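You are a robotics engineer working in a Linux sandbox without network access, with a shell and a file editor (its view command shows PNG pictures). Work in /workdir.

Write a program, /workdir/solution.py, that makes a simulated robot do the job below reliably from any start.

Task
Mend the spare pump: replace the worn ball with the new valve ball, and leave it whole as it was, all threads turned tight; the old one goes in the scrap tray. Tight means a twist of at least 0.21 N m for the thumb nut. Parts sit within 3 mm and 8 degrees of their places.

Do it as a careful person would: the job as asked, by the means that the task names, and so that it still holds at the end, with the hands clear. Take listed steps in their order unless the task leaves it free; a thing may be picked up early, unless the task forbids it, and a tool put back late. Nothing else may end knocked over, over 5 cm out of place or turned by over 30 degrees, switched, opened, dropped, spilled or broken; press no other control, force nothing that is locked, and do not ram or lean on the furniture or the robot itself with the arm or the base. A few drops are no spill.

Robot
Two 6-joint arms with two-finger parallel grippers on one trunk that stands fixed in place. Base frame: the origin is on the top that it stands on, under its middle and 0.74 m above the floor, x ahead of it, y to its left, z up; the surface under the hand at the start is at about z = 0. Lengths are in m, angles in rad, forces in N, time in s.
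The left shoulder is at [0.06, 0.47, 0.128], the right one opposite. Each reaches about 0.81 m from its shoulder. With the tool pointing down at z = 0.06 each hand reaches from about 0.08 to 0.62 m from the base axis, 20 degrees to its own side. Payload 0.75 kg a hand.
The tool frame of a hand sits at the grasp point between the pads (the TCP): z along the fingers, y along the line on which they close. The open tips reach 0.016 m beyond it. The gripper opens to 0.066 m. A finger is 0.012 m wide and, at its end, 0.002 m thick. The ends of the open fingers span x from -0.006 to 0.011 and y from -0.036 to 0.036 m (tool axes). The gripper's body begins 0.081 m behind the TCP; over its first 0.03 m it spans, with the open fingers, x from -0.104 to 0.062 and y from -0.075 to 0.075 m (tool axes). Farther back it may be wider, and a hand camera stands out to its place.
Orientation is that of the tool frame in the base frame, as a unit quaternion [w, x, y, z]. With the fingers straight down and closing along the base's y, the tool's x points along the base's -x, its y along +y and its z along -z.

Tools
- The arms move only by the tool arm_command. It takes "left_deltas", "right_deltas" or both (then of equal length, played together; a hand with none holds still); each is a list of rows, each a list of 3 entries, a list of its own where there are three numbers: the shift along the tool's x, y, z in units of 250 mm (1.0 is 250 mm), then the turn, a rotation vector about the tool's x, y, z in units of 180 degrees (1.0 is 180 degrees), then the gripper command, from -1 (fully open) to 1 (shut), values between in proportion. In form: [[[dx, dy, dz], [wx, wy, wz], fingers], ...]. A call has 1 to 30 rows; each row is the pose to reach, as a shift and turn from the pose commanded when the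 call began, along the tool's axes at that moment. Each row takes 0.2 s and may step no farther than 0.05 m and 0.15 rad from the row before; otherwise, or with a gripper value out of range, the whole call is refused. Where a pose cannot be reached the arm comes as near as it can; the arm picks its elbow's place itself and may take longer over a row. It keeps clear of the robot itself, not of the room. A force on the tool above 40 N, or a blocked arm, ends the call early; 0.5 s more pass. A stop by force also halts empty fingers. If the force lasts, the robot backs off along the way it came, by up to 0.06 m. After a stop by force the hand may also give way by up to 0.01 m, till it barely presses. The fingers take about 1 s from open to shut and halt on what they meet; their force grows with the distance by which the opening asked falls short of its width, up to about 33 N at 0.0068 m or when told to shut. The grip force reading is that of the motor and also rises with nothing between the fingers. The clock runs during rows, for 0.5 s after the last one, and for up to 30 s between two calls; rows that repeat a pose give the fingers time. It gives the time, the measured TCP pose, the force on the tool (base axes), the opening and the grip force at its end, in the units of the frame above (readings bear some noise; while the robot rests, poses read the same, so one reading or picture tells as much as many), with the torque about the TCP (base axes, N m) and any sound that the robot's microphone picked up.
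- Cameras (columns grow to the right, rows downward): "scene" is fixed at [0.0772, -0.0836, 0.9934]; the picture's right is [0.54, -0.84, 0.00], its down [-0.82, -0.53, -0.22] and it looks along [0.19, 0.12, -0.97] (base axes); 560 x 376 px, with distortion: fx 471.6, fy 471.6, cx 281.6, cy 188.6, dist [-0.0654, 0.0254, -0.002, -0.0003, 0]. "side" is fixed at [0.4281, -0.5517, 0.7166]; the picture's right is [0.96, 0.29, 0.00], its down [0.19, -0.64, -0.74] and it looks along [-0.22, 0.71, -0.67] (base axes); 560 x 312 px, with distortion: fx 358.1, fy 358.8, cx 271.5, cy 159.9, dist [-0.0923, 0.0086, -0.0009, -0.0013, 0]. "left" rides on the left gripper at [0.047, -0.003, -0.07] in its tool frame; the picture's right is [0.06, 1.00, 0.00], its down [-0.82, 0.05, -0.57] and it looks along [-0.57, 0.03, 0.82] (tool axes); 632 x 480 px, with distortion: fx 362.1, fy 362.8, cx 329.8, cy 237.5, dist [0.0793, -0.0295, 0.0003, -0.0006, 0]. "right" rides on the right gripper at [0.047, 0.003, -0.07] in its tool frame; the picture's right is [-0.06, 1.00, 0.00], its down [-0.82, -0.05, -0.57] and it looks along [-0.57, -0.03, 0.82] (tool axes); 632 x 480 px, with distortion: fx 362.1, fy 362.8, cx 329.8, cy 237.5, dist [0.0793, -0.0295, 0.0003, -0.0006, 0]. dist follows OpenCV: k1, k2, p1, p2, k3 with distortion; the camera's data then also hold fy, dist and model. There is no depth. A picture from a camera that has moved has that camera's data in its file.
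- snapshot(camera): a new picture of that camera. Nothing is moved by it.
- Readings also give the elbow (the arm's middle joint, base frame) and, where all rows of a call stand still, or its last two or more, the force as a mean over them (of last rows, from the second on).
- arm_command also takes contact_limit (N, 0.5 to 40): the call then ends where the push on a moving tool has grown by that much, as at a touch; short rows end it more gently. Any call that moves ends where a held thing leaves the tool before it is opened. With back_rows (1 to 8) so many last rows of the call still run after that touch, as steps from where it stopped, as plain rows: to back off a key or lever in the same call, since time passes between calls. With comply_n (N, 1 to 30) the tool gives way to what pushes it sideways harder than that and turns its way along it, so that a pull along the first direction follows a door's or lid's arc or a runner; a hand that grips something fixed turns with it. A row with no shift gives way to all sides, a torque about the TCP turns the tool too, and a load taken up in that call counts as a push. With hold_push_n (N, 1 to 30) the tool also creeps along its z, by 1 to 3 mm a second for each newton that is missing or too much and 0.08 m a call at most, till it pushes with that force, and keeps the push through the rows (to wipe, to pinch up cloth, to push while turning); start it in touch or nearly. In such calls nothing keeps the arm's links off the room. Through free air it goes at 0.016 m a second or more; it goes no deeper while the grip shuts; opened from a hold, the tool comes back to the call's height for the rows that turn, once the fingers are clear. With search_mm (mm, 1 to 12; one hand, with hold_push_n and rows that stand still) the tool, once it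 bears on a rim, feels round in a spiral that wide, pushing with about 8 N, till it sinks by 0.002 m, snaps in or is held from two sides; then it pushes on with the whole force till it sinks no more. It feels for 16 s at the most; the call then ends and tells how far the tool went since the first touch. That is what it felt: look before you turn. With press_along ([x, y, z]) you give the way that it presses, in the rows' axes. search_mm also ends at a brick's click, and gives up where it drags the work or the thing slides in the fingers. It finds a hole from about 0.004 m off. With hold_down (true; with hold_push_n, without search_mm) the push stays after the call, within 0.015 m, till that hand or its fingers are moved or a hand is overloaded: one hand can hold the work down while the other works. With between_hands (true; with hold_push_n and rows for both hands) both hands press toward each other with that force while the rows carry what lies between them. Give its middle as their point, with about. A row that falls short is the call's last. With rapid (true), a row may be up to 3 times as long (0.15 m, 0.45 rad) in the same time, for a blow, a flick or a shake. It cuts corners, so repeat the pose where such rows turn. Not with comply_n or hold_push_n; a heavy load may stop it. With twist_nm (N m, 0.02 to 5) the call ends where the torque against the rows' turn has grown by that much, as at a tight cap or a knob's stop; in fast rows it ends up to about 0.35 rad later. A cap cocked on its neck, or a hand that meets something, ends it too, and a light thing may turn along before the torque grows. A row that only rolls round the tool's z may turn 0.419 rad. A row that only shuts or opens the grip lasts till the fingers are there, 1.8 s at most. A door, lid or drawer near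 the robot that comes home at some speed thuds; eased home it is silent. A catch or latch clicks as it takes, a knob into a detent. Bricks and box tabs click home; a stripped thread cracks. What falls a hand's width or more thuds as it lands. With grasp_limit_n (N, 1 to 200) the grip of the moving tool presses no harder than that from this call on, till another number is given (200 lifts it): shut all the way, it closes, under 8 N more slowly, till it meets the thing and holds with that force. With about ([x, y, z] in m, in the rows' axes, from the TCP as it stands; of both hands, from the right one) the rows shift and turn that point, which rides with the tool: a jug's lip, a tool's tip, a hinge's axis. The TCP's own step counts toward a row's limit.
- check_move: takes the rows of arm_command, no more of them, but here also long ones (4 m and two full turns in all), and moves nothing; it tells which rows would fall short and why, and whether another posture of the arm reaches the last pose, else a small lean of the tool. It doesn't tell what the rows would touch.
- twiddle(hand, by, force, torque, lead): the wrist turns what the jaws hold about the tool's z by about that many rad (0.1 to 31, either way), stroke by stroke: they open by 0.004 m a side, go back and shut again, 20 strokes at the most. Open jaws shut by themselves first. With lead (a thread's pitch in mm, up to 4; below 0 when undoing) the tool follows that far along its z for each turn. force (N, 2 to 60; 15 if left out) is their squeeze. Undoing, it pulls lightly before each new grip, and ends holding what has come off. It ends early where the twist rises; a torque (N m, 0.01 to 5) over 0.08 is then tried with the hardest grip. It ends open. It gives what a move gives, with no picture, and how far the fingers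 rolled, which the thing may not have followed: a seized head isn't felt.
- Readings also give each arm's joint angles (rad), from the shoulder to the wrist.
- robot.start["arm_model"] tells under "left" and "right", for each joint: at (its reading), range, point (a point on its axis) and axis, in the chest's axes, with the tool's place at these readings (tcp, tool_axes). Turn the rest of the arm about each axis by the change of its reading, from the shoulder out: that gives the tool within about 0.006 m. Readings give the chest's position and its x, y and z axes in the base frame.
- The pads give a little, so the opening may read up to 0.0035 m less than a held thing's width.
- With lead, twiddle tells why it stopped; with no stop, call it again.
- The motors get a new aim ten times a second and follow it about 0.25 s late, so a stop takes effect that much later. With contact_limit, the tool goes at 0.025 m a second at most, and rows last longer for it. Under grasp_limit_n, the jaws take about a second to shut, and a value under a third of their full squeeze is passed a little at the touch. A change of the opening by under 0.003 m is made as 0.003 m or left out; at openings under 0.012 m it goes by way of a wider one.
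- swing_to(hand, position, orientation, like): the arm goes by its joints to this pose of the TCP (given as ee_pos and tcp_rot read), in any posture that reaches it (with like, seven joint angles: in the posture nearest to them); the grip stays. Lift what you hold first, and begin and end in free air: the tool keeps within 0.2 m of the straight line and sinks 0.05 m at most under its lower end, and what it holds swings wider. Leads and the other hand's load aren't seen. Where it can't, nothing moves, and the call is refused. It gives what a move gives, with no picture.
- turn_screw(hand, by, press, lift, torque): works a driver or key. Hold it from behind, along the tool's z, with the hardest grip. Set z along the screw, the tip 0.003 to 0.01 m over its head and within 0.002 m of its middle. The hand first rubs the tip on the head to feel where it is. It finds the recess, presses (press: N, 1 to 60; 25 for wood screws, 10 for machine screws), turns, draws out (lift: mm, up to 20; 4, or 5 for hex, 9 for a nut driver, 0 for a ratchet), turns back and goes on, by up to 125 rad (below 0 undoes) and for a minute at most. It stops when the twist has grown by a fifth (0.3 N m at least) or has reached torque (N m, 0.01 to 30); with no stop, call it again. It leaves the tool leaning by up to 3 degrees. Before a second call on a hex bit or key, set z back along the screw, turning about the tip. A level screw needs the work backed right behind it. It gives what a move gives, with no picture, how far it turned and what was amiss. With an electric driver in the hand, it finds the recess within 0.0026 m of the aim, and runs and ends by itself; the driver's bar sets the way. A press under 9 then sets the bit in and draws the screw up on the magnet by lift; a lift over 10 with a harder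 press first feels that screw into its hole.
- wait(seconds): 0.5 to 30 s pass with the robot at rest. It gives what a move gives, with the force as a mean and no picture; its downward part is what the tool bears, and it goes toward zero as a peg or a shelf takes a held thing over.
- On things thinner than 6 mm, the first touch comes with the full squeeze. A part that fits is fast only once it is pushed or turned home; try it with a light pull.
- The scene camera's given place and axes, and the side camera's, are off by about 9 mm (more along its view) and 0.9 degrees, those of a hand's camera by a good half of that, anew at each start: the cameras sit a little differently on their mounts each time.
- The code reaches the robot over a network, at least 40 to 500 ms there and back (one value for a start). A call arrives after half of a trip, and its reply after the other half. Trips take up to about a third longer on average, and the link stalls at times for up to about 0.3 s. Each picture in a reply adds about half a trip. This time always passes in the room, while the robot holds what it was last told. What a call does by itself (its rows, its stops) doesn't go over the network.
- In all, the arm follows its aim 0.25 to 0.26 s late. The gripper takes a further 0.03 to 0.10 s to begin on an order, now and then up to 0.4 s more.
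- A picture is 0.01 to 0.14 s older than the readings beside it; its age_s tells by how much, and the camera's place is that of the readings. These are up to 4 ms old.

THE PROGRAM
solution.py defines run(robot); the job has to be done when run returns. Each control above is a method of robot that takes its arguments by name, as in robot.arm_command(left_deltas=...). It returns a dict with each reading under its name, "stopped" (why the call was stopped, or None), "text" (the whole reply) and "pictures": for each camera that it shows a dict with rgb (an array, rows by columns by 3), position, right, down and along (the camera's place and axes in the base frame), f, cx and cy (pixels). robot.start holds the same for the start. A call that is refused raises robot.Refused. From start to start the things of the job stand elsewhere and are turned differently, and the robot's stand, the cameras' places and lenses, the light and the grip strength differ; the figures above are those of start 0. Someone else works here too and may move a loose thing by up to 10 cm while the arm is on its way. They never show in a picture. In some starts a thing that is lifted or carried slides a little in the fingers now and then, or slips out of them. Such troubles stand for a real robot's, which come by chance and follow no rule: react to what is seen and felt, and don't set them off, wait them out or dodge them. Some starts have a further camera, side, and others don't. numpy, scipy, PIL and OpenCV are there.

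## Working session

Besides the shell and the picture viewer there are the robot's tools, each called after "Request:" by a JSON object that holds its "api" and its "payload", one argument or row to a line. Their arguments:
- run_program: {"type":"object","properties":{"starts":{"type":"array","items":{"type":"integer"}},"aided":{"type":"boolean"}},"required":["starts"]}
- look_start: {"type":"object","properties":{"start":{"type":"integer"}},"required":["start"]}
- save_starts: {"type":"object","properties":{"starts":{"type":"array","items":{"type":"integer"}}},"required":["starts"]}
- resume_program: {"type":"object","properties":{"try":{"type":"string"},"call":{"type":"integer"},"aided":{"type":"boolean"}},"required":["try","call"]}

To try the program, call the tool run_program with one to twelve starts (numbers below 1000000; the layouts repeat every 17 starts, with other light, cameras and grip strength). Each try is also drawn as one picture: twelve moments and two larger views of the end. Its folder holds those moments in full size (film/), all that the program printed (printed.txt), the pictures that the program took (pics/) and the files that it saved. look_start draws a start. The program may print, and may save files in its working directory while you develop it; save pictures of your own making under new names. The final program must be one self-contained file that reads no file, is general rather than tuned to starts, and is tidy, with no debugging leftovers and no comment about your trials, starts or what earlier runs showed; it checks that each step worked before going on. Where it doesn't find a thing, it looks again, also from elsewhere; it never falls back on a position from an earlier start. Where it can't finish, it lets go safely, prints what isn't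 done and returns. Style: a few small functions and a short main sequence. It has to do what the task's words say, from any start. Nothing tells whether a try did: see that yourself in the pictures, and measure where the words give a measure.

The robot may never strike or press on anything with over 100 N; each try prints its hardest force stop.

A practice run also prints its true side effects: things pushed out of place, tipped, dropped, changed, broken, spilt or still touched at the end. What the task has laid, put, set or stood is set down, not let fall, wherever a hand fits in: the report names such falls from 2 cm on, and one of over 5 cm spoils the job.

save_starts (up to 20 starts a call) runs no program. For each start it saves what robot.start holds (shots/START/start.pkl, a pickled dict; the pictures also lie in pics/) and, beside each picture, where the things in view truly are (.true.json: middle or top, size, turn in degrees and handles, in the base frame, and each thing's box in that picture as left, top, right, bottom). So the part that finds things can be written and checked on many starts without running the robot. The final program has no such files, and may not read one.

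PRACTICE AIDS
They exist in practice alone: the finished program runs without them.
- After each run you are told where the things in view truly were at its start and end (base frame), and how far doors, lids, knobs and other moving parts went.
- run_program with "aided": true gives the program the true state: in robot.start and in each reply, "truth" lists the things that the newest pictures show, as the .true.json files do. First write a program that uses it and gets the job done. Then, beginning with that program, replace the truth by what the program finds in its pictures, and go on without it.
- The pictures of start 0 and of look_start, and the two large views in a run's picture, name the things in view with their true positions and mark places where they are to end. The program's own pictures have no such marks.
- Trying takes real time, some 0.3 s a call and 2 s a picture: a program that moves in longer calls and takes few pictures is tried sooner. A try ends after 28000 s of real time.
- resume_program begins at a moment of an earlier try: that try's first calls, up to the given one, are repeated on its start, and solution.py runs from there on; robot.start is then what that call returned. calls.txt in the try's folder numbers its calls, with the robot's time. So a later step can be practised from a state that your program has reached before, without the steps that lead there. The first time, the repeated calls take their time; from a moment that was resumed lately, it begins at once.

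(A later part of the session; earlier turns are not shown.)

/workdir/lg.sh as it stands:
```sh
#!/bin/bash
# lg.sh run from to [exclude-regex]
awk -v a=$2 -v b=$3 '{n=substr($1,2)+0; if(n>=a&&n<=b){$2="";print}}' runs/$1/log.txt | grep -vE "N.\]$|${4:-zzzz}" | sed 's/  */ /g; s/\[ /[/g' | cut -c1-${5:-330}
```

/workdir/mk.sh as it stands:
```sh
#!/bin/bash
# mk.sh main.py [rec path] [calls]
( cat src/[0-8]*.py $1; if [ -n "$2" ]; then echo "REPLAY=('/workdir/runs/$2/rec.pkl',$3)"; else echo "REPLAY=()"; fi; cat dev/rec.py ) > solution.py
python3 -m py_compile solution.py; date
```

Request:
{"api": "run_program", "payload": {
  "starts": [132,138,134,136,137,145,133,135,139,140,141,142],
  "aided": true
}}

```text
start 132: the program ran to its end; ended at 854 s after 584 calls; force stops 0; side effects: none; picture: runs/017_start132/film.png
truly, at the start (base frame, m): valve ball middle [0.09, -0.025, 0.011], turned 23.0 degrees; manifold middle [0.235, 0.06, 0.122], turned -90.0 degrees; thumb nut middle [0.235, 0.17, 0.11], turned -90.0 degrees; thumb nut middle [0.235, -0.05, 0.11], turned -90.0 degrees; pump scrap top [0.304, 0.279, 0.004], turned 7.0 degrees; scrap tray middle [0.304, 0.279, 0.015], turned 7.0 degrees; leaflet middle [0.503, 0.088, 0.133], turned -85.0 degrees; ball rest middle [0.315, -0.19, 0.006], turned -90.0 degrees; painted swatch middle [0.615, -0.46, 0.009], turned -120.0 degrees
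truly, at the end (base frame, m): valve ball middle [0.234, 0.014, 0.108], turned -19.0 degrees; manifold middle [0.235, 0.059, 0.122], turned -89.0 degrees; thumb nut middle [0.235, 0.17, 0.11], turned -141.0 degrees; thumb nut middle [0.235, -0.05, 0.11], turned 168.0 degrees; worn ball middle [0.306, 0.283, 0.015], turned -83.0 degrees; pump scrap top [0.304, 0.279, 0.004], turned 7.0 degrees; scrap tray middle [0.304, 0.279, 0.015], turned 7.0 degrees; ball rest middle [0.315, -0.19, 0.006], turned -90.0 degrees; sealed spares carton middle [0.595, 0.425, 0.015], turned -84.0 degrees; sealed spares carton middle [0.595, -0.305, 0.015], turned -94.0 degrees; painted swatch middle [0.615, -0.46, 0.009], turned -120.0 degrees; sealed lacquer tin middle [0.605, 0.59, 0.039], turned -45.0 degrees; leaflet middle [0.503, 0.088, 0.133], turned -85.0 degrees
Mishap: the manifold slipped out of the fingers.
The pump is mended.
wall 1279 cpu 42 04:43:46

start 138: the program ran to its end; ended at 845 s after 599 calls; force stops 0; side effects: none; picture: runs/017_start138/film.png
truly, at the start (base frame, m): valve ball middle [0.379, 0.056, 0.011], turned -167.0 degrees; manifold middle [0.285, -0.04, 0.122], turned -90.0 degrees; thumb nut middle [0.285, 0.07, 0.11], turned -90.0 degrees; thumb nut middle [0.285, -0.15, 0.11], turned -90.0 degrees; pump scrap top [0.321, 0.213, 0.004], turned 69.0 degrees; scrap tray middle [0.321, 0.213, 0.015], turned 69.0 degrees; ball rest middle [0.365, -0.29, 0.006], turned -90.0 degrees; leaflet middle [0.55, -0.064, 0.133], turned -97.0 degrees
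truly, at the end (base frame, m): manifold middle [0.285, -0.041, 0.122], turned -89.0 degrees; thumb nut middle [0.285, 0.07, 0.11], turned -162.0 degrees; thumb nut middle [0.285, -0.15, 0.11], turned -113.0 degrees; worn ball middle [0.323, 0.216, 0.015], turned 81.0 degrees; pump scrap top [0.322, 0.212, 0.004], turned 69.0 degrees; ball rest middle [0.365, -0.29, 0.006], turned -90.0 degrees; scrap tray middle [0.322, 0.212, 0.015], turned 69.0 degrees; sealed spares carton middle [0.645, -0.405, 0.015], turned -94.0 degrees; sealed lacquer tin middle [0.655, 0.49, 0.039], turned -45.0 degrees
The pump is mended.
wall 1250 cpu 40 04:43:51

start 134: the program ran to its end; ended at 771 s after 596 calls; force stops 0; side effects: none; picture: runs/017_start134/film.png
truly, at the start (base frame, m): valve ball middle [0.274, 0.118, 0.011], turned 132.0 degrees; manifold middle [0.135, 0.01, 0.122], turned -90.0 degrees; thumb nut middle [0.135, 0.12, 0.11], turned -90.0 degrees; thumb nut middle [0.135, -0.1, 0.11], turned -90.0 degrees; pump scrap top [0.084, 0.193, 0.004], turned -158.0 degrees; leaflet middle [0.412, -0.002, 0.133], turned -80.0 degrees; scrap tray middle [0.084, 0.193, 0.015], turned -158.0 degrees; sealed spares carton middle [0.495, -0.355, 0.015], turned -94.0 degrees; painted swatch middle [0.515, -0.51, 0.009], turned -120.0 degrees; sealed spares carton middle [0.495, 0.375, 0.015], turned -84.0 degrees; ball rest middle [0.215, -0.24, 0.006], turned -90.0 degrees; sealed lacquer tin middle [0.505, -0.74, 0.039], turned -113.0 degrees
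truly, at the end (base frame, m): valve ball middle [0.134, -0.036, 0.108], turned -14.0 degrees; manifold middle [0.135, 0.009, 0.122], turned -90.0 degrees; thumb nut middle [0.135, 0.12, 0.11], turned -114.0 degrees; thumb nut middle [0.135, -0.1, 0.11], turned -106.0 degrees; worn ball middle [0.081, 0.191, 0.015], turned -67.0 degrees; pump scrap top [0.085, 0.193, 0.004], turned -158.0 degrees; ball rest middle [0.215, -0.24, 0.006], turned -90.0 degrees; sealed spares carton middle [0.495, -0.355, 0.015], turned -94.0 degrees; sealed spares carton middle [0.495, 0.375, 0.015], turned -84.0 degrees; sealed lacquer tin middle [0.505, 0.54, 0.039], turned -45.0 degrees; painted swatch middle [0.515, -0.51, 0.009], turned -120.0 degrees; scrap tray middle [0.085, 0.193, 0.015], turned -158.0 degrees
The pump is mended.
wall 1170 cpu 34 04:42:32

start 136: the program ran to its end; ended at 720 s after 571 calls; force stops 0; side effects: none; picture: runs/017_start136/film.png
truly, at the start (base frame, m): valve ball middle [0.373, 0.061, 0.011], turned 163.0 degrees; manifold middle [0.285, 0.01, 0.122], turned -90.0 degrees; thumb nut middle [0.285, 0.12, 0.11], turned -90.0 degrees; thumb nut middle [0.285, -0.1, 0.11], turned -90.0 degrees; pump scrap top [0.26, 0.187, 0.004], turned -161.0 degrees; scrap tray middle [0.26, 0.187, 0.015], turned -161.0 degrees; ball rest middle [0.365, -0.24, 0.006], turned -90.0 degrees; leaflet middle [0.586, 0.027, 0.133], turned -83.0 degrees
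truly, at the end (base frame, m): valve ball middle [0.286, -0.034, 0.108], turned -138.0 degrees; manifold middle [0.286, 0.01, 0.122], turned -90.0 degrees; thumb nut middle [0.285, 0.12, 0.11], turned -137.0 degrees; thumb nut middle [0.285, -0.1, 0.11], turned -171.0 degrees; worn ball middle [0.26, 0.182, 0.015], turned -100.0 degrees; pump scrap top [0.261, 0.185, 0.004], turned -160.0 degrees; ball rest middle [0.365, -0.24, 0.006], turned -90.0 degrees; scrap tray middle [0.261, 0.185, 0.015], turned -160.0 degrees; sealed spares carton middle [0.645, -0.355, 0.015], turned -94.0 degrees; sealed spares carton middle [0.645, 0.375, 0.015], turned -84.0 degrees
The pump is mended.
wall 1179 cpu 42 04:41:39

start 137: the program ran to its end; ended at 902 s after 610 calls; force stops 0; side effects: none; picture: runs/017_start137/film.png
truly, at the start (base frame, m): valve ball middle [0.384, -0.111, 0.011], turned 86.0 degrees; manifold middle [0.285, -0.04, 0.122], turned -90.0 degrees; thumb nut middle [0.285, 0.07, 0.11], turned -90.0 degrees; thumb nut middle [0.285, -0.15, 0.11], turned -90.0 degrees; pump scrap top [0.372, 0.185, 0.004], turned -109.0 degrees; scrap tray middle [0.372, 0.185, 0.015], turned -109.0 degrees; ball rest middle [0.365, -0.29, 0.006], turned -90.0 degrees; leaflet middle [0.595, -0.002, 0.133], turned -83.0 degrees
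truly, at the end (base frame, m): valve ball middle [0.285, -0.085, 0.108], turned 10.0 degrees; manifold middle [0.284, -0.041, 0.122], turned -90.0 degrees; thumb nut middle [0.285, 0.07, 0.11], turned -142.0 degrees; thumb nut middle [0.285, -0.15, 0.11], turned -145.0 degrees; worn ball middle [0.373, 0.193, 0.015], turned 81.0 degrees; pump scrap top [0.373, 0.185, 0.004], turned -109.0 degrees; ball rest middle [0.365, -0.29, 0.006], turned -90.0 degrees; scrap tray middle [0.373, 0.185, 0.015], turned -109.0 degrees; sealed spares carton middle [0.645, -0.405, 0.015], turned -94.0 degrees; sealed lacquer tin middle [0.655, 0.49, 0.039], turned -45.0 degrees
The pump is mended.
wall 1369 cpu 41 04:44:49

start 145: the program ran to its end; ended at 986 s after 706 calls; force stops 0; side effects: none; picture: runs/017_start145/film.png
truly, at the start (base frame, m): valve ball middle [0.326, -0.143, 0.011], turned -38.0 degrees; manifold middle [0.185, 0.06, 0.122], turned -90.0 degrees; thumb nut middle [0.185, 0.17, 0.11], turned -90.0 degrees; thumb nut middle [0.185, -0.05, 0.11], turned -90.0 degrees; pump scrap top [0.325, 0.072, 0.004], turned -65.0 degrees; leaflet middle [0.515, 0.088, 0.133], turned -89.0 degrees; scrap tray middle [0.325, 0.072, 0.015], turned -65.0 degrees; ball rest middle [0.265, -0.19, 0.006], turned -90.0 degrees; sealed spares carton middle [0.545, 0.425, 0.015], turned -84.0 degrees
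truly, at the end (base frame, m): valve ball middle [0.185, 0.015, 0.108], turned 23.0 degrees; manifold middle [0.185, 0.061, 0.122], turned -90.0 degrees; thumb nut middle [0.185, 0.17, 0.11], turned -115.0 degrees; thumb nut middle [0.185, -0.05, 0.11], turned -178.0 degrees; worn ball middle [0.325, 0.075, 0.015], turned -7.0 degrees; pump scrap top [0.325, 0.072, 0.004], turned -65.0 degrees; ball rest middle [0.265, -0.19, 0.006], turned -90.0 degrees; sealed spares carton middle [0.545, 0.425, 0.015], turned -84.0 degrees; sealed spares carton middle [0.545, -0.305, 0.015], turned -94.0 degrees; painted swatch middle [0.565, -0.46, 0.009], turned -120.0 degrees; sealed lacquer tin middle [0.555, 0.59, 0.039], turned -45.0 degrees; scrap tray middle [0.325, 0.072, 0.015], turned -65.0 degrees; sealed lacquer tin middle [0.555, -0.69, 0.039], turned -113.0 degrees; leaflet middle [0.515, 0.088, 0.133], turned -89.0 degrees
Mishap: the right nut slipped out of the fingers.
Mishap: the right nut slipped out of the fingers.
The pump is mended.
wall 1423 cpu 59 04:46:10

start 133: the program ran to its end; ended at 872 s after 610 calls; force stops 0; side effects: none; picture: runs/017_start133/film.png
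truly, at the start (base frame, m): valve ball middle [0.298, -0.095, 0.011], turned 169.0 degrees; manifold middle [0.185, -0.04, 0.122], turned -90.0 degrees; thumb nut middle [0.185, 0.07, 0.11], turned -90.0 degrees; thumb nut middle [0.185, -0.15, 0.11], turned -90.0 degrees; pump scrap top [0.166, 0.222, 0.004], turned 177.0 degrees; leaflet middle [0.495, -0.078, 0.133], turned -93.0 degrees; scrap tray middle [0.166, 0.222, 0.015], turned 177.0 degrees; ball rest middle [0.265, -0.29, 0.006], turned -90.0 degrees
truly, at the end (base frame, m): valve ball middle [0.185, -0.085, 0.108], turned 94.0 degrees; manifold middle [0.186, -0.041, 0.122], turned -90.0 degrees; thumb nut middle [0.185, 0.07, 0.11], turned -166.0 degrees; thumb nut middle [0.185, -0.15, 0.11], turned -117.0 degrees; worn ball middle [0.166, 0.225, 0.015], turned -109.0 degrees; pump scrap top [0.166, 0.221, 0.004], turned 177.0 degrees; ball rest middle [0.265, -0.29, 0.006], turned -90.0 degrees; scrap tray middle [0.166, 0.221, 0.015], turned 177.0 degrees; sealed lacquer tin middle [0.555, 0.49, 0.039], turned -45.0 degrees; sealed spares carton middle [0.545, -0.405, 0.015], turned -94.0 degrees; sealed spares carton middle [0.545, 0.325, 0.015], turned -84.0 degrees; painted swatch middle [0.565, -0.56, 0.009], turned -120.0 degrees; leaflet middle [0.495, -0.078, 0.133], turned -93.0 degrees
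The pump is mended.
wall 1295 cpu 35 04:44:36

start 135: the program ran to its end; ended at 824 s after 579 calls; force stops 0; side effects: none; picture: runs/017_start135/film.png
truly, at the start (base frame, m): valve ball middle [0.267, -0.15, 0.011], turned -164.0 degrees; manifold middle [0.185, -0.04, 0.122], turned -90.0 degrees; thumb nut middle [0.185, 0.07, 0.11], turned -90.0 degrees; thumb nut middle [0.185, -0.15, 0.11], turned -90.0 degrees; pump scrap top [0.214, 0.192, 0.004], turned -21.0 degrees; leaflet middle [0.487, -0.096, 0.133], turned -94.0 degrees; scrap tray middle [0.214, 0.192, 0.015], turned -21.0 degrees; ball rest middle [0.265, -0.29, 0.006], turned -90.0 degrees
truly, at the end (base frame, m): valve ball middle [0.186, -0.085, 0.108], turned 122.0 degrees; manifold middle [0.185, -0.04, 0.122], turned -90.0 degrees; thumb nut middle [0.185, 0.07, 0.11], turned -113.0 degrees; thumb nut middle [0.185, -0.15, 0.11], turned -140.0 degrees; worn ball middle [0.221, 0.193, 0.015], turned 54.0 degrees; pump scrap top [0.214, 0.192, 0.004], turned -21.0 degrees; ball rest middle [0.265, -0.29, 0.006], turned -90.0 degrees; scrap tray middle [0.214, 0.192, 0.015], turned -21.0 degrees; sealed lacquer tin middle [0.555, 0.49, 0.039], turned -45.0 degrees; sealed spares carton middle [0.545, -0.405, 0.015], turned -94.0 degrees; sealed spares carton middle [0.545, 0.325, 0.015], turned -84.0 degrees; painted swatch middle [0.565, -0.56, 0.009], turned -120.0 degrees; leaflet middle [0.487, -0.096, 0.133], turned -94.0 degrees
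The pump is mended.
wall 1283 cpu 34 04:43:23

start 139: the program ran to its end; ended at 741 s after 590 calls; force stops 0; side effects: none; picture: runs/017_start139/film.png
truly, at the start (base frame, m): valve ball middle [0.195, -0.158, 0.011], turned -2.0 degrees; manifold middle [0.285, -0.04, 0.122], turned -90.0 degrees; thumb nut middle [0.285, 0.07, 0.11], turned -90.0 degrees; thumb nut middle [0.285, -0.15, 0.11], turned -90.0 degrees; pump scrap top [0.32, 0.238, 0.004], turned -71.0 degrees; scrap tray middle [0.32, 0.238, 0.015], turned -71.0 degrees; ball rest middle [0.365, -0.29, 0.006], turned -90.0 degrees; leaflet middle [0.603, -0.008, 0.133], turned -85.0 degrees
truly, at the end (base frame, m): valve ball middle [0.285, -0.085, 0.108], turned 89.0 degrees; manifold middle [0.286, -0.041, 0.122], turned -90.0 degrees; thumb nut middle [0.285, 0.07, 0.11], turned -79.0 degrees; thumb nut middle [0.285, -0.15, 0.11], turned -112.0 degrees; worn ball middle [0.324, 0.239, 0.015], turned 127.0 degrees; pump scrap top [0.32, 0.238, 0.004], turned -71.0 degrees; ball rest middle [0.365, -0.29, 0.006], turned -90.0 degrees; scrap tray middle [0.32, 0.238, 0.015], turned -71.0 degrees; sealed spares carton middle [0.645, -0.405, 0.015], turned -94.0 degrees; sealed lacquer tin middle [0.655, 0.49, 0.039], turned -45.0 degrees
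The pump is mended.
wall 1151 cpu 33 04:42:13

start 140: the program ran to its end; ended at 888 s after 592 calls; force stops 0; side effects: none; picture: runs/017_start140/film.png
truly, at the start (base frame, m): valve ball middle [0.393, 0.041, 0.011], turned 95.0 degrees; manifold middle [0.235, 0.01, 0.122], turned -90.0 degrees; thumb nut middle [0.235, 0.12, 0.11], turned -90.0 degrees; thumb nut middle [0.235, -0.1, 0.11], turned -90.0 degrees; pump scrap top [0.293, 0.223, 0.004], turned -62.0 degrees; scrap tray middle [0.293, 0.223, 0.015], turned -62.0 degrees; leaflet middle [0.536, 0.063, 0.133], turned -90.0 degrees; ball rest middle [0.315, -0.24, 0.006], turned -90.0 degrees
truly, at the end (base frame, m): valve ball middle [0.235, -0.034, 0.108], turned 116.0 degrees; manifold middle [0.236, 0.011, 0.122], turned -90.0 degrees; thumb nut middle [0.235, 0.12, 0.11], turned -141.0 degrees; thumb nut middle [0.235, -0.1, 0.11], turned -109.0 degrees; worn ball middle [0.293, 0.228, 0.015], turned 14.0 degrees; pump scrap top [0.293, 0.223, 0.004], turned -62.0 degrees; ball rest middle [0.315, -0.24, 0.006], turned -90.0 degrees; scrap tray middle [0.293, 0.223, 0.015], turned -62.0 degrees; sealed spares carton middle [0.595, 0.375, 0.015], turned -84.0 degrees; sealed spares carton middle [0.595, -0.355, 0.015], turned -94.0 degrees; sealed lacquer tin middle [0.605, 0.54, 0.039], turned -45.0 degrees; painted swatch middle [0.615, -0.51, 0.009], turned -120.0 degrees
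The pump is mended.
wall 1290 cpu 38 04:43:56

start 141: the program ran to its end; ended at 773 s after 604 calls; force stops 0; side effects: none; picture: runs/017_start141/film.png
truly, at the start (base frame, m): valve ball middle [0.137, -0.198, 0.011], turned -30.0 degrees; manifold middle [0.185, 0.06, 0.122], turned -90.0 degrees; thumb nut middle [0.185, 0.17, 0.11], turned -90.0 degrees; thumb nut middle [0.185, -0.05, 0.11], turned -90.0 degrees; pump scrap top [0.313, 0.113, 0.004], turned 19.0 degrees; scrap tray middle [0.313, 0.113, 0.015], turned 19.0 degrees; leaflet middle [0.517, 0.08, 0.133], turned -94.0 degrees; ball rest middle [0.265, -0.19, 0.006], turned -90.0 degrees
truly, at the end (base frame, m): valve ball middle [0.184, 0.015, 0.108], turned 46.0 degrees; manifold middle [0.185, 0.06, 0.122], turned -91.0 degrees; thumb nut middle [0.185, 0.17, 0.11], turned -39.0 degrees; thumb nut middle [0.185, -0.05, 0.11], turned 40.0 degrees; worn ball middle [0.317, 0.113, 0.015], turned -102.0 degrees; pump scrap top [0.314, 0.113, 0.004], turned 19.0 degrees; ball rest middle [0.265, -0.19, 0.006], turned -90.0 degrees; sealed spares carton middle [0.545, 0.425, 0.015], turned -84.0 degrees; sealed spares carton middle [0.545, -0.305, 0.015], turned -94.0 degrees; painted swatch middle [0.565, -0.46, 0.009], turned -120.0 degrees; sealed lacquer tin middle [0.555, 0.59, 0.039], turned -45.0 degrees; scrap tray middle [0.314, 0.113, 0.015], turned 19.0 degrees; sealed lacquer tin middle [0.555, -0.69, 0.039], turned -113.0 degrees
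The pump is mended.
wall 1181 cpu 32 04:42:05

start 142: the program ran to its end; ended at 800 s after 608 calls; force stops 0; side effects: none; picture: runs/017_start142/film.png
truly, at the start (base frame, m): valve ball middle [0.38, -0.078, 0.011], turned -170.0 degrees; manifold middle [0.235, 0.01, 0.122], turned -90.0 degrees; thumb nut middle [0.235, 0.12, 0.11], turned -90.0 degrees; thumb nut middle [0.235, -0.1, 0.11], turned -90.0 degrees; pump scrap top [0.324, 0.236, 0.004], turned 66.0 degrees; scrap tray middle [0.324, 0.236, 0.015], turned 66.0 degrees; ball rest middle [0.315, -0.24, 0.006], turned -90.0 degrees; leaflet middle [0.53, 0.008, 0.133], turned -94.0 degrees
truly, at the end (base frame, m): valve ball middle [0.236, -0.035, 0.108], turned 179.0 degrees; manifold middle [0.235, 0.01, 0.122], turned -91.0 degrees; thumb nut middle [0.235, 0.12, 0.11], turned 53.0 degrees; thumb nut middle [0.235, -0.1, 0.11], turned -132.0 degrees; worn ball middle [0.333, 0.241, 0.015], turned -43.0 degrees; pump scrap top [0.328, 0.234, 0.004], turned 66.0 degrees; ball rest middle [0.315, -0.24, 0.006], turned -90.0 degrees; scrap tray middle [0.328, 0.234, 0.015], turned 66.0 degrees; sealed spares carton middle [0.595, 0.375, 0.015], turned -84.0 degrees; sealed lacquer tin middle [0.605, 0.54, 0.039], turned -45.0 degrees; sealed spares carton middle [0.595, -0.355, 0.015], turned -94.0 degrees; painted swatch middle [0.615, -0.51, 0.009], turned -120.0 degrees
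The pump is mended.
wall 1271 cpu 34 04:43:10
```

```bash
cd /workdir && ./sm.sh runs/017*
```

```text
== 017_start132 low F 15 tight 0.41 0.38 0.41 stuck #309cage #369manifold #371manifold #373manifold misses 0
   #328 MISHAP the manifold slipped out of the fingers
   #334 found manifold [-111. 122. -0.5] tilt [-0.2 0.3] yaw -8.9 true [-112. 122. 34.] 0
== 017_start133 low F 19 tight 0.4 0.43 0.37 stuck misses 0
   #283 DROP detour -0.005532592216283258
   #295 DROP detour -0.0029874223709339294
== 017_start134 low F 19 tight 0.41 0.36 0.45 stuck #411left #413left misses 0
   #61 DROP detour -0.022888326905610303
   #205 DROP detour 0.02183184139142985
   #244 DROP detour 0.023502625974239806
   #297 DROP detour -0.011223512972071928
   #382 DROP detour -0.020266897071163595
   #394 DROP detour -0.018994204213210398
== 017_start135 low F 17 tight 0.42 0.37 0.4 stuck misses 0
== 017_start136 low #450/3:0.03 F 18 tight 0.38 0.42 0.4 stuck #344manifold #346manifold #480right #482right misses 0
   #455 found right nut [-100.8 -244.9 -0.8] tilt [1. -3.3] yaw 0.2 true [-101. -248. 12.] 0
   #466 hold 1.8,-0.5,-0.4 -0.8,6.2,-0.3 
== 017_start137 low F 18 tight 0.4 0.39 0.41 stuck #517right #519right misses 0
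== 017_start138 low #346/19:0.62 F 16 tight 0.39 0.47 0.45 stuck #361manifold #363manifold misses 0
== 017_start139 low F 19 tight 0.41 0.4 0.39 stuck misses 0
== 017_start140 low F 18 tight 0.37 0.44 0.44 stuck misses 0
== 017_start141 low F 17 tight 0.4 0.38 0.4 stuck misses 0
   #292 DROP detour 0.015309474724638832
== 017_start142 low F 23 tight 0.39 0.37 0.46 stuck #509right #511right misses 0
   #135 hold 1.3,-0.1,2.9 0.3,4.5,-0.0 
== 017_start145 low F 17 tight 0.37 0.37 0.42 stuck #428left #430left misses 3
   #127 DROP detour 0.018545992464618934
   #128 heard: thud
   #128 MISHAP the right nut slipped out of the fingers
   #136 found right nut [-19.4 -345.1 22.3] tilt [0.5 1.2] yaw 0.3 true [-19. -349. 12.] 180
   #221 DROP detour 0.021802759578579474
   #312 DROP detour 0.0059371899272403356
   #538 DROP detour -0.009117610289275126
   #539 heard: thud
   #539 MISHAP the right nut slipped out of the fingers
```

View /workdir/runs/017_start138/film.png

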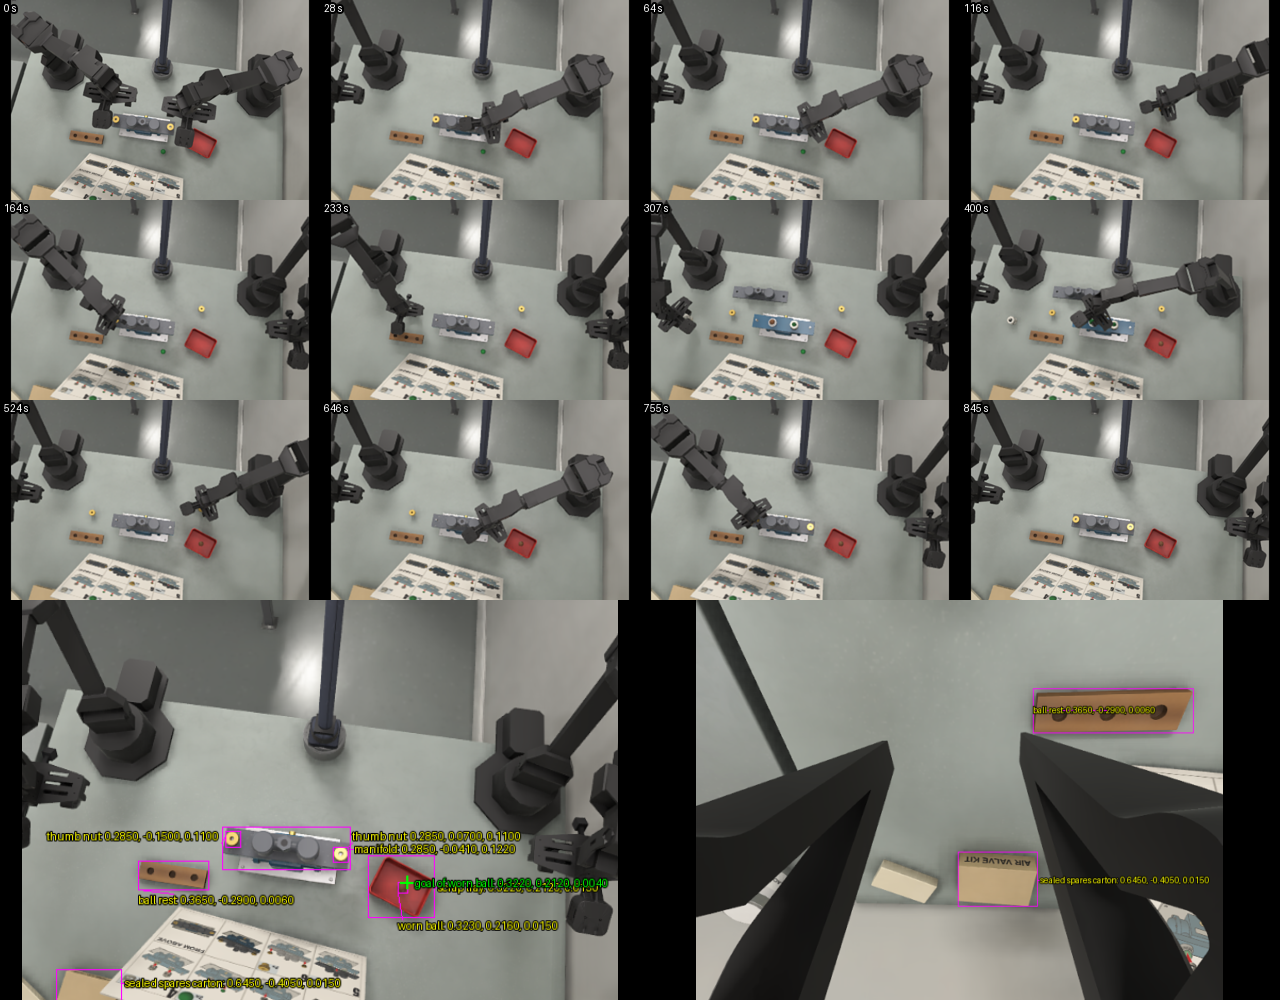

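```bash
cd /workdir && grep -E "new ball|cage" runs/017_start138/log.txt | cut -c1-170 | tail -22; echo; ./lg.sh 017_start132 320 336 "fit|err" 200; echo; ./lg.sh 017_start132 362 378 "fit|err" 250
```

```text
#182 290.2 spot cage [  0.4 -44.9  95.6] tilt [0.2 0.1] yaw -0.0 true [  0. -45. 111.] 0
#194 301.6 free cage [('right', array([ 0.32, -0.45]), 0, np.float64(0.029))]
#194 301.6 plan cage right 2.7 [-0.  1. 56.]
#208 317.6 spot cage [  42.7 -410.4   -4.4] tilt [0.2 0.3] yaw 0.7 true [  30. -420.   15.] 0
#244 369.0 plan new ball left 10.5 [-35.   9. -53.]
#247 377.4 spot new ball [102.2  94.9  20.7] tilt [-0.  0.] yaw 0.5 true [94. 96. 11.] 0
#249 378.8 spot new ball [102.6  95.1  20.8] tilt [0. 0.] yaw 0.5 true [94. 96. 11.] 0
#255 383.8 spot new ball [102.8  96.5  21.8] tilt [0. 0.] yaw 0.5 true [94. 96. 11.] 0
#257 385.5 plan new ball left 11.9 [-17. -17.  23.]
#262 393.2 held new ball [ -1.6 -44.3 109.8] tilt [-16.2  16.1] yaw -45.4 true [ -2. -45. 110.] 14
#264 394.5 held new ball [ -0.3 -44.1 110.5] tilt [-16.7  16.2] yaw -45.0 true [  0. -45. 110.] 14
#273 403.7 plan new ball left 12.4 [-17. -17.  23.]
#275 405.4 spot new ball [  0.1 -46.8 106.9] tilt [ 0. -0.] yaw -0.0 true [ -1. -46. 108.] 8
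#275 405.4 plan cage right 2.6 [ 0. -0. -4.]
#278 412.6 spot cage [  42.7 -411.    -2.7] tilt [0.  0.5] yaw 0.7 true [  30. -420.   15.] 0
#280 414.1 spot cage [  43.  -411.2   -3.2] tilt [0.1 0.4] yaw 0.7 true [  30. -420.   15.] 0
#284 417.3 spot cage [  43.8 -411.6   -4.1] tilt [0.1 0.6] yaw 0.7 true [  30. -420.   15.] 0
#286 419.2 plan cage right 6.3 [  1.   0. -61.]
#291 426.3 held cage [  0.3 -44.5 136.1] tilt [0.3 0.4] yaw -0.1 true [  0. -44. 151.] 0
#295 429.5 held cage [ -2.1 -44.9 124.6] tilt [0.3 0.3] yaw 0.2 true [ -2. -45. 140.] 0
#313 447.1 plan cage right 6.1 [ 0. -0. -1.]
#315 450.5 spot cage [ -0.1 -45.   95.4] tilt [0.4 0.4] yaw 0.0 true [ -1. -45. 111.] 0

#320 spot manifold [-125.5 116.5 -0.7] tilt [-0.5 0.6] yaw 0.1 true [-125. 117. 34.] 0
#320 settle -1.3,1.1,-16.2 -0.1,-0.1,0.0 l z101.5 lag 1,-1,1 f 0,-1,1 tq 0.0 w 44.5
#321 settle -0.3,0.5,-2.9 -0.2,-0.0,0.1 l z88.2 lag 1,-1,1 f -0,-0,2 tq 0.02 w 44.5
#321 settle -0.2,0.4,-14.9 -0.2,-0.0,0.1 l z88.2 lag 1,-1,1 f -0,-0,2 tq 0.02 w 44.5
#322 settle -0.0,-0.1,-3.2 -0.2,-0.0,0.1 l z76.5 lag 1,-1,1 f -1,-1,2 tq 0.0 w 44.5
#322 settle 0.0,-0.2,-11.2 -0.2,-0.0,0.1 l z76.5 lag 1,-1,1 f -1,-1,2 tq 0.0 w 44.5
#323 settle 0.2,-0.1,-1.9 -0.2,-0.0,0.1 l z67.2 lag 1,-1,1 f -0,-0,2 tq 0.02 w 44.5
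#324 settle 0.1,-0.5,-0.5 -0.2,-0.0,0.1 l z65.8 lag 1,-0,1 f 1,-0,2 tq 0.0 w 44.5
#325 spot manifold [-126.3 116.6 -1. ] tilt [0.3 0.4] yaw 0.2 true [-125. 117. 34.] 0
#326 grip l z65.4 lag 1,-1,0 f -0,-2,10 tq -0.02 w 29.4
#327 hold 0.1,0.4,-0.0 -0.1,0.0,0.1 [0.0126 -0.0001 -0.9999 -0.0002 0. 0.0663]
#327 plan manifold left 6.4 [0. -1. -113.]
#328 arm_command ['stopped in row 8 (left hand): the held thing left the tool; the commanded pose is now the measured one']
#328 MISHAP the manifold slipped out of the fingers
#334 recognised manifold 0.7885137945556655
#334 found manifold [-111. 122. -0.5] tilt [-0.2 0.3] yaw -8.9 true [-112. 122. 34.] 0
#334 plan manifold left 4.0 [0. 0. -111.]

#362 lower -0.4,-0.6,-52.0 0.1,0.2,0.4 l z197.8 lag 2,-2,-18 f 1,-3,-2 tq -0.02 w 29.2
#363 lower -0.4,-0.3,-51.8 0.2,0.2,0.4 l z197.6 lag 2,-2,-15 f 2,-4,0 tq -0.02 w 29.2
#364 lower 0.2,-1.2,-47.5 -0.0,0.1,-0.1 l z193.3 lag 2,-1,-16 f 3,-5,-1 tq -0.02 w 29.2
#365 lower -0.0,0.3,-46.7 0.3,0.2,-0.1 l z192.5 lag 2,-1,-14 f 2,-4,-0 tq -0.04 w 29.2
#366 lower -0.0,-0.0,-43.7 0.3,0.2,-0.1 l z189.5 lag 2,-1,-14 f 3,-5,-1 tq 0.0 w 29.2
#367 lower 1.0,0.9,-43.7 0.5,-0.0,-0.2 l z189.5 lag 1,-1,-11 f 1,-3,1 tq 0.0 w 29.2
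#368 lower 0.6,0.8,-41.9 0.7,-0.0,-0.2 l z187.7 lag 0,-1,-10 f 2,-6,7 tq 0.01 w 29.2
#369 hold 0.0,-0.0,0.0 0.0,0.0,0.0 [-0.0334 -0.0101 -0.9994 0.0027 0.0006 0.0658]
#369 stuck manifold [-0.5 -0.8 121.9] tilt [0. 0.6] yaw 0.2 true [-1. 1. 156.] 1
#370 arm_command ['the left tool went since the first touch: [0.0017, -0.0021, -0.0056]', 'stopped in row 5 (left hand): it sank and bears again, or is held from two sides; the commanded pose is now the measured one']
#371 hold -1.2,-1.5,-0.5 1.6,-1.1,-0.3 [-0.0135 0.018 -0.9997 0.0015 -0.0009 0.0653]
#371 stuck manifold [-0.7 -4.4 116.5] tilt [1.8 1.4] yaw 0.0 true [0. -1. 151.] 3
#372 arm_command ['the left tool went since the first touch: [-0.0004, 0.0003, -0.0288]', 'stopped in row 5 (left hand): it sank and bears again, or is held from two sides; the commanded pose is now the measured one']
#373 hold 2.3,-2.5,-0.8 2.6,2.4,-0.6 [-0.0557 0.0644 -0.9964 0.0038 -0.0035 0.0646]
#373 stuck manifold [1.1 -3.3 88.2] tilt [-0.4 0.1] yaw 0.6 true [0. -1. 123.] 0
#375 open l z153.2 lag -0,0,-2 f -0,1,-2 tq -0.01 w 44.3
#376 plan manifold left 6.2 [0. -0. 67.]
```

```bash
cd /workdir && ./lg.sh 017_start145 530 600 "fit|err|settle|lower" 200 | head -60
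```

```text
#536 flip 0.93 0.0
#536 spot right nut [-159.6 -205.1 1.1] tilt [1.1 1.3] yaw 135.2 true [-163. -199. 12.] 0
#537 grip r z26.2 lag 1,-6,-5 f 0,-2,1 tq 0.04 w 26.9
#538 hold -0.2,-0.2,0.2 -0.0,-0.1,0.0 [-0.0457 -0.0356 -0.9983 0.0006 0.0006 0.0252]
#538 plan right nut right 7.2 [2. -3. -0.]
#538 DROP detour -0.009117610289275126
#539 arm_command ['heard: thud', 'stopped in row 9 (right hand): the held thing left the tool; the commanded pose is now the measured one']
#539 MISHAP the right nut slipped out of the fingers
#544 recognised right nut 0.5
#544 found right nut NOT SEEN
#546 recognised right nut 0.5
#546 found right nut NOT SEEN
#549 recognised right nut 0.922080229529316
#549 found right nut [-15. -286.9 6. ] tilt [47.1 -25.6] yaw -28.7 true [-7. -292. 13.] 68
#549 plan right nut right 21.1 [17. 32. -92.]
#553 recognised right nut 0.9127347323890074
#553 flip 0.91 0.0
#553 spot right nut [-21.7 -298.2 8. ] tilt [48.5 -23.1] yaw -25.9 true [-7. -292. 13.] 68
#555 flip 0.93 0.0
#555 spot right nut [-21. -298.4 7. ] tilt [48.5 -23. ] yaw -25.8 true [-7. -292. 13.] 68
#561 flip 0.94 0.0
#561 spot right nut [-20. -298.9 6.7] tilt [48.6 -22.8] yaw -25.6 true [-7. -292. 13.] 68
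#562 grip r z19.7 lag 2,0,-0 f 1,0,3 tq 0.01 w 26.9
#563 hold 0.3,-0.3,0.5 -0.4,0.1,0.2 [-0.5469 -0.0005 -0.8372 0.0087 -0. 0.0228]
#563 free manifold [('left', array([0.32, 0.33]), 0, np.float64(0.02))]
#563 free right nut [('right', array([0.07, -0.21]), 0, np.float64(0.008))]
#563 plan right nut right 2.3 [17. -29. -59.]
#566 hold -0.0,-0.2,0.1 0.3,-0.0,-0.2 [-0.5462 0.0049 -0.8376 0.0086 -0.0002 0.0228]
#573 open r z27.6 lag -0,-1,-0 f -1,-0,2 tq -0.08 w 40.7
#575 recognised right nut 0.9411764705882353
#575 flip 0.94 0.0
#575 spot right nut [-105.4 -267.3 2.8] tilt [3.6 -0.6] yaw 30.3 true [-101. -270. 12.] 0
#578 plan right nut right 4.5 [0. 0. 32.]
#581 flip 0.79 0.0
#581 spot right nut [-97.5 -273.4 2.7] tilt [2.4 -0.2] yaw 30.3 true [-101. -270. 12.] 0
#583 flip 0.79 0.0
#583 spot right nut [-97.5 -273.4 3.2] tilt [1.8 -0.4] yaw 30.3 true [-101. -270. 12.] 0
#587 flip 0.93 0.0
#587 spot right nut [-97.3 -274.6 2.7] tilt [1.1 0.2] yaw 30.3 true [-101. -270. 12.] 0
#588 grip r z29.8 lag 1,-1,1 f 0,0,9 tq -0.02 w 26.9
#589 hold 0.2,-0.2,0.4 -0.1,0.2,-0.0 [0.021 -0.0405 -0.999 0.0001 0.0007 0.0275]
#589 plan right nut right 7.3 [0. -3. 45.]
#591 hold -0.0,-0.2,-0.0 0.4,0.1,0.0 [0.0201 -0.0333 -0.9992 0.0001 0.0006 0.0274]
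#593 hold 0.0,0.0,-0.0 -0.0,0.0,-0.0 [0.0197 -0.0333 -0.9992 0.0001 0.0006 0.0274]
#593 held right nut [0.4 -109.7 128.7] tilt [-0.1 1.1] yaw 29.5 true [1. -110. 141.] 1
#596 hold 0.0,0.0,-0.0 -0.1,-0.0,-0.0 [0.0204 -0.035 -0.9992 0.0001 0.0006 0.0274]
#596 held right nut [-0.5 -110.3 117.4] tilt [0.5 0.4] yaw 30.2 true [0. -111. 130.] 1
```

```bash
cd /workdir && cp -r src src_017 && cp dev/m1.py dev/m1_017.py && cat dev/drop.py && cat dev/m1.py dev/drop.py > dev/m2.py && ./mk.sh dev/m2.py
```

```text
DROP = dict(p=0.4, rng=np.random.default_rng(), left=None, seen=set(), step=None, who=None)
_send, _persist = Arm.send, persist
def persist(bench, step, part):
    DROP['left'] = None
    if DROP['rng'].random() < DROP['p'] and (DROP['who'] is None or any(w in part.name for w in DROP['who'])):
        DROP['left'] = int(DROP['rng'].integers(4, 18) if part.fitted else DROP['rng'].integers(1, 9))
    return _persist(bench, step, part)
def send(self, changes, **options):
    if self.load and DROP['left'] is not None and not options:
        if DROP['left'] < len(changes) and (len(changes) > 1 or self.load.frame[2, 3] > self.load.place[2, 3] + 0.014):
            j = max(0, DROP['left']); DROP['left'] = None
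            ch = (list(changes) + [changes[-1]] * 3)[:j + 3]
            rows = [[list(c[:3] / 0.25), list(c[3:] / np.pi), 1 - 2 * (self.opening if k < j - 1 else self.load.width + .005) / WIDE] for k, c in enumerate(ch)]
            self.note(self.robot.arm_command(**{self.side + "_deltas": rows}))
            say('DROP', self.load.name, (self.aim @ pose(ch[j][:3]) @ self.hold)[:3, 3].round(3))
            self.aim = self.aim @ pose(ch[-1][:3], ch[-1][3:])
            return _send(self, [np.zeros(6)])
        DROP['left'] -= len(changes)
    _send(self, changes, **options)
Arm.send = send
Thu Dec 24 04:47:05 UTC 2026
```

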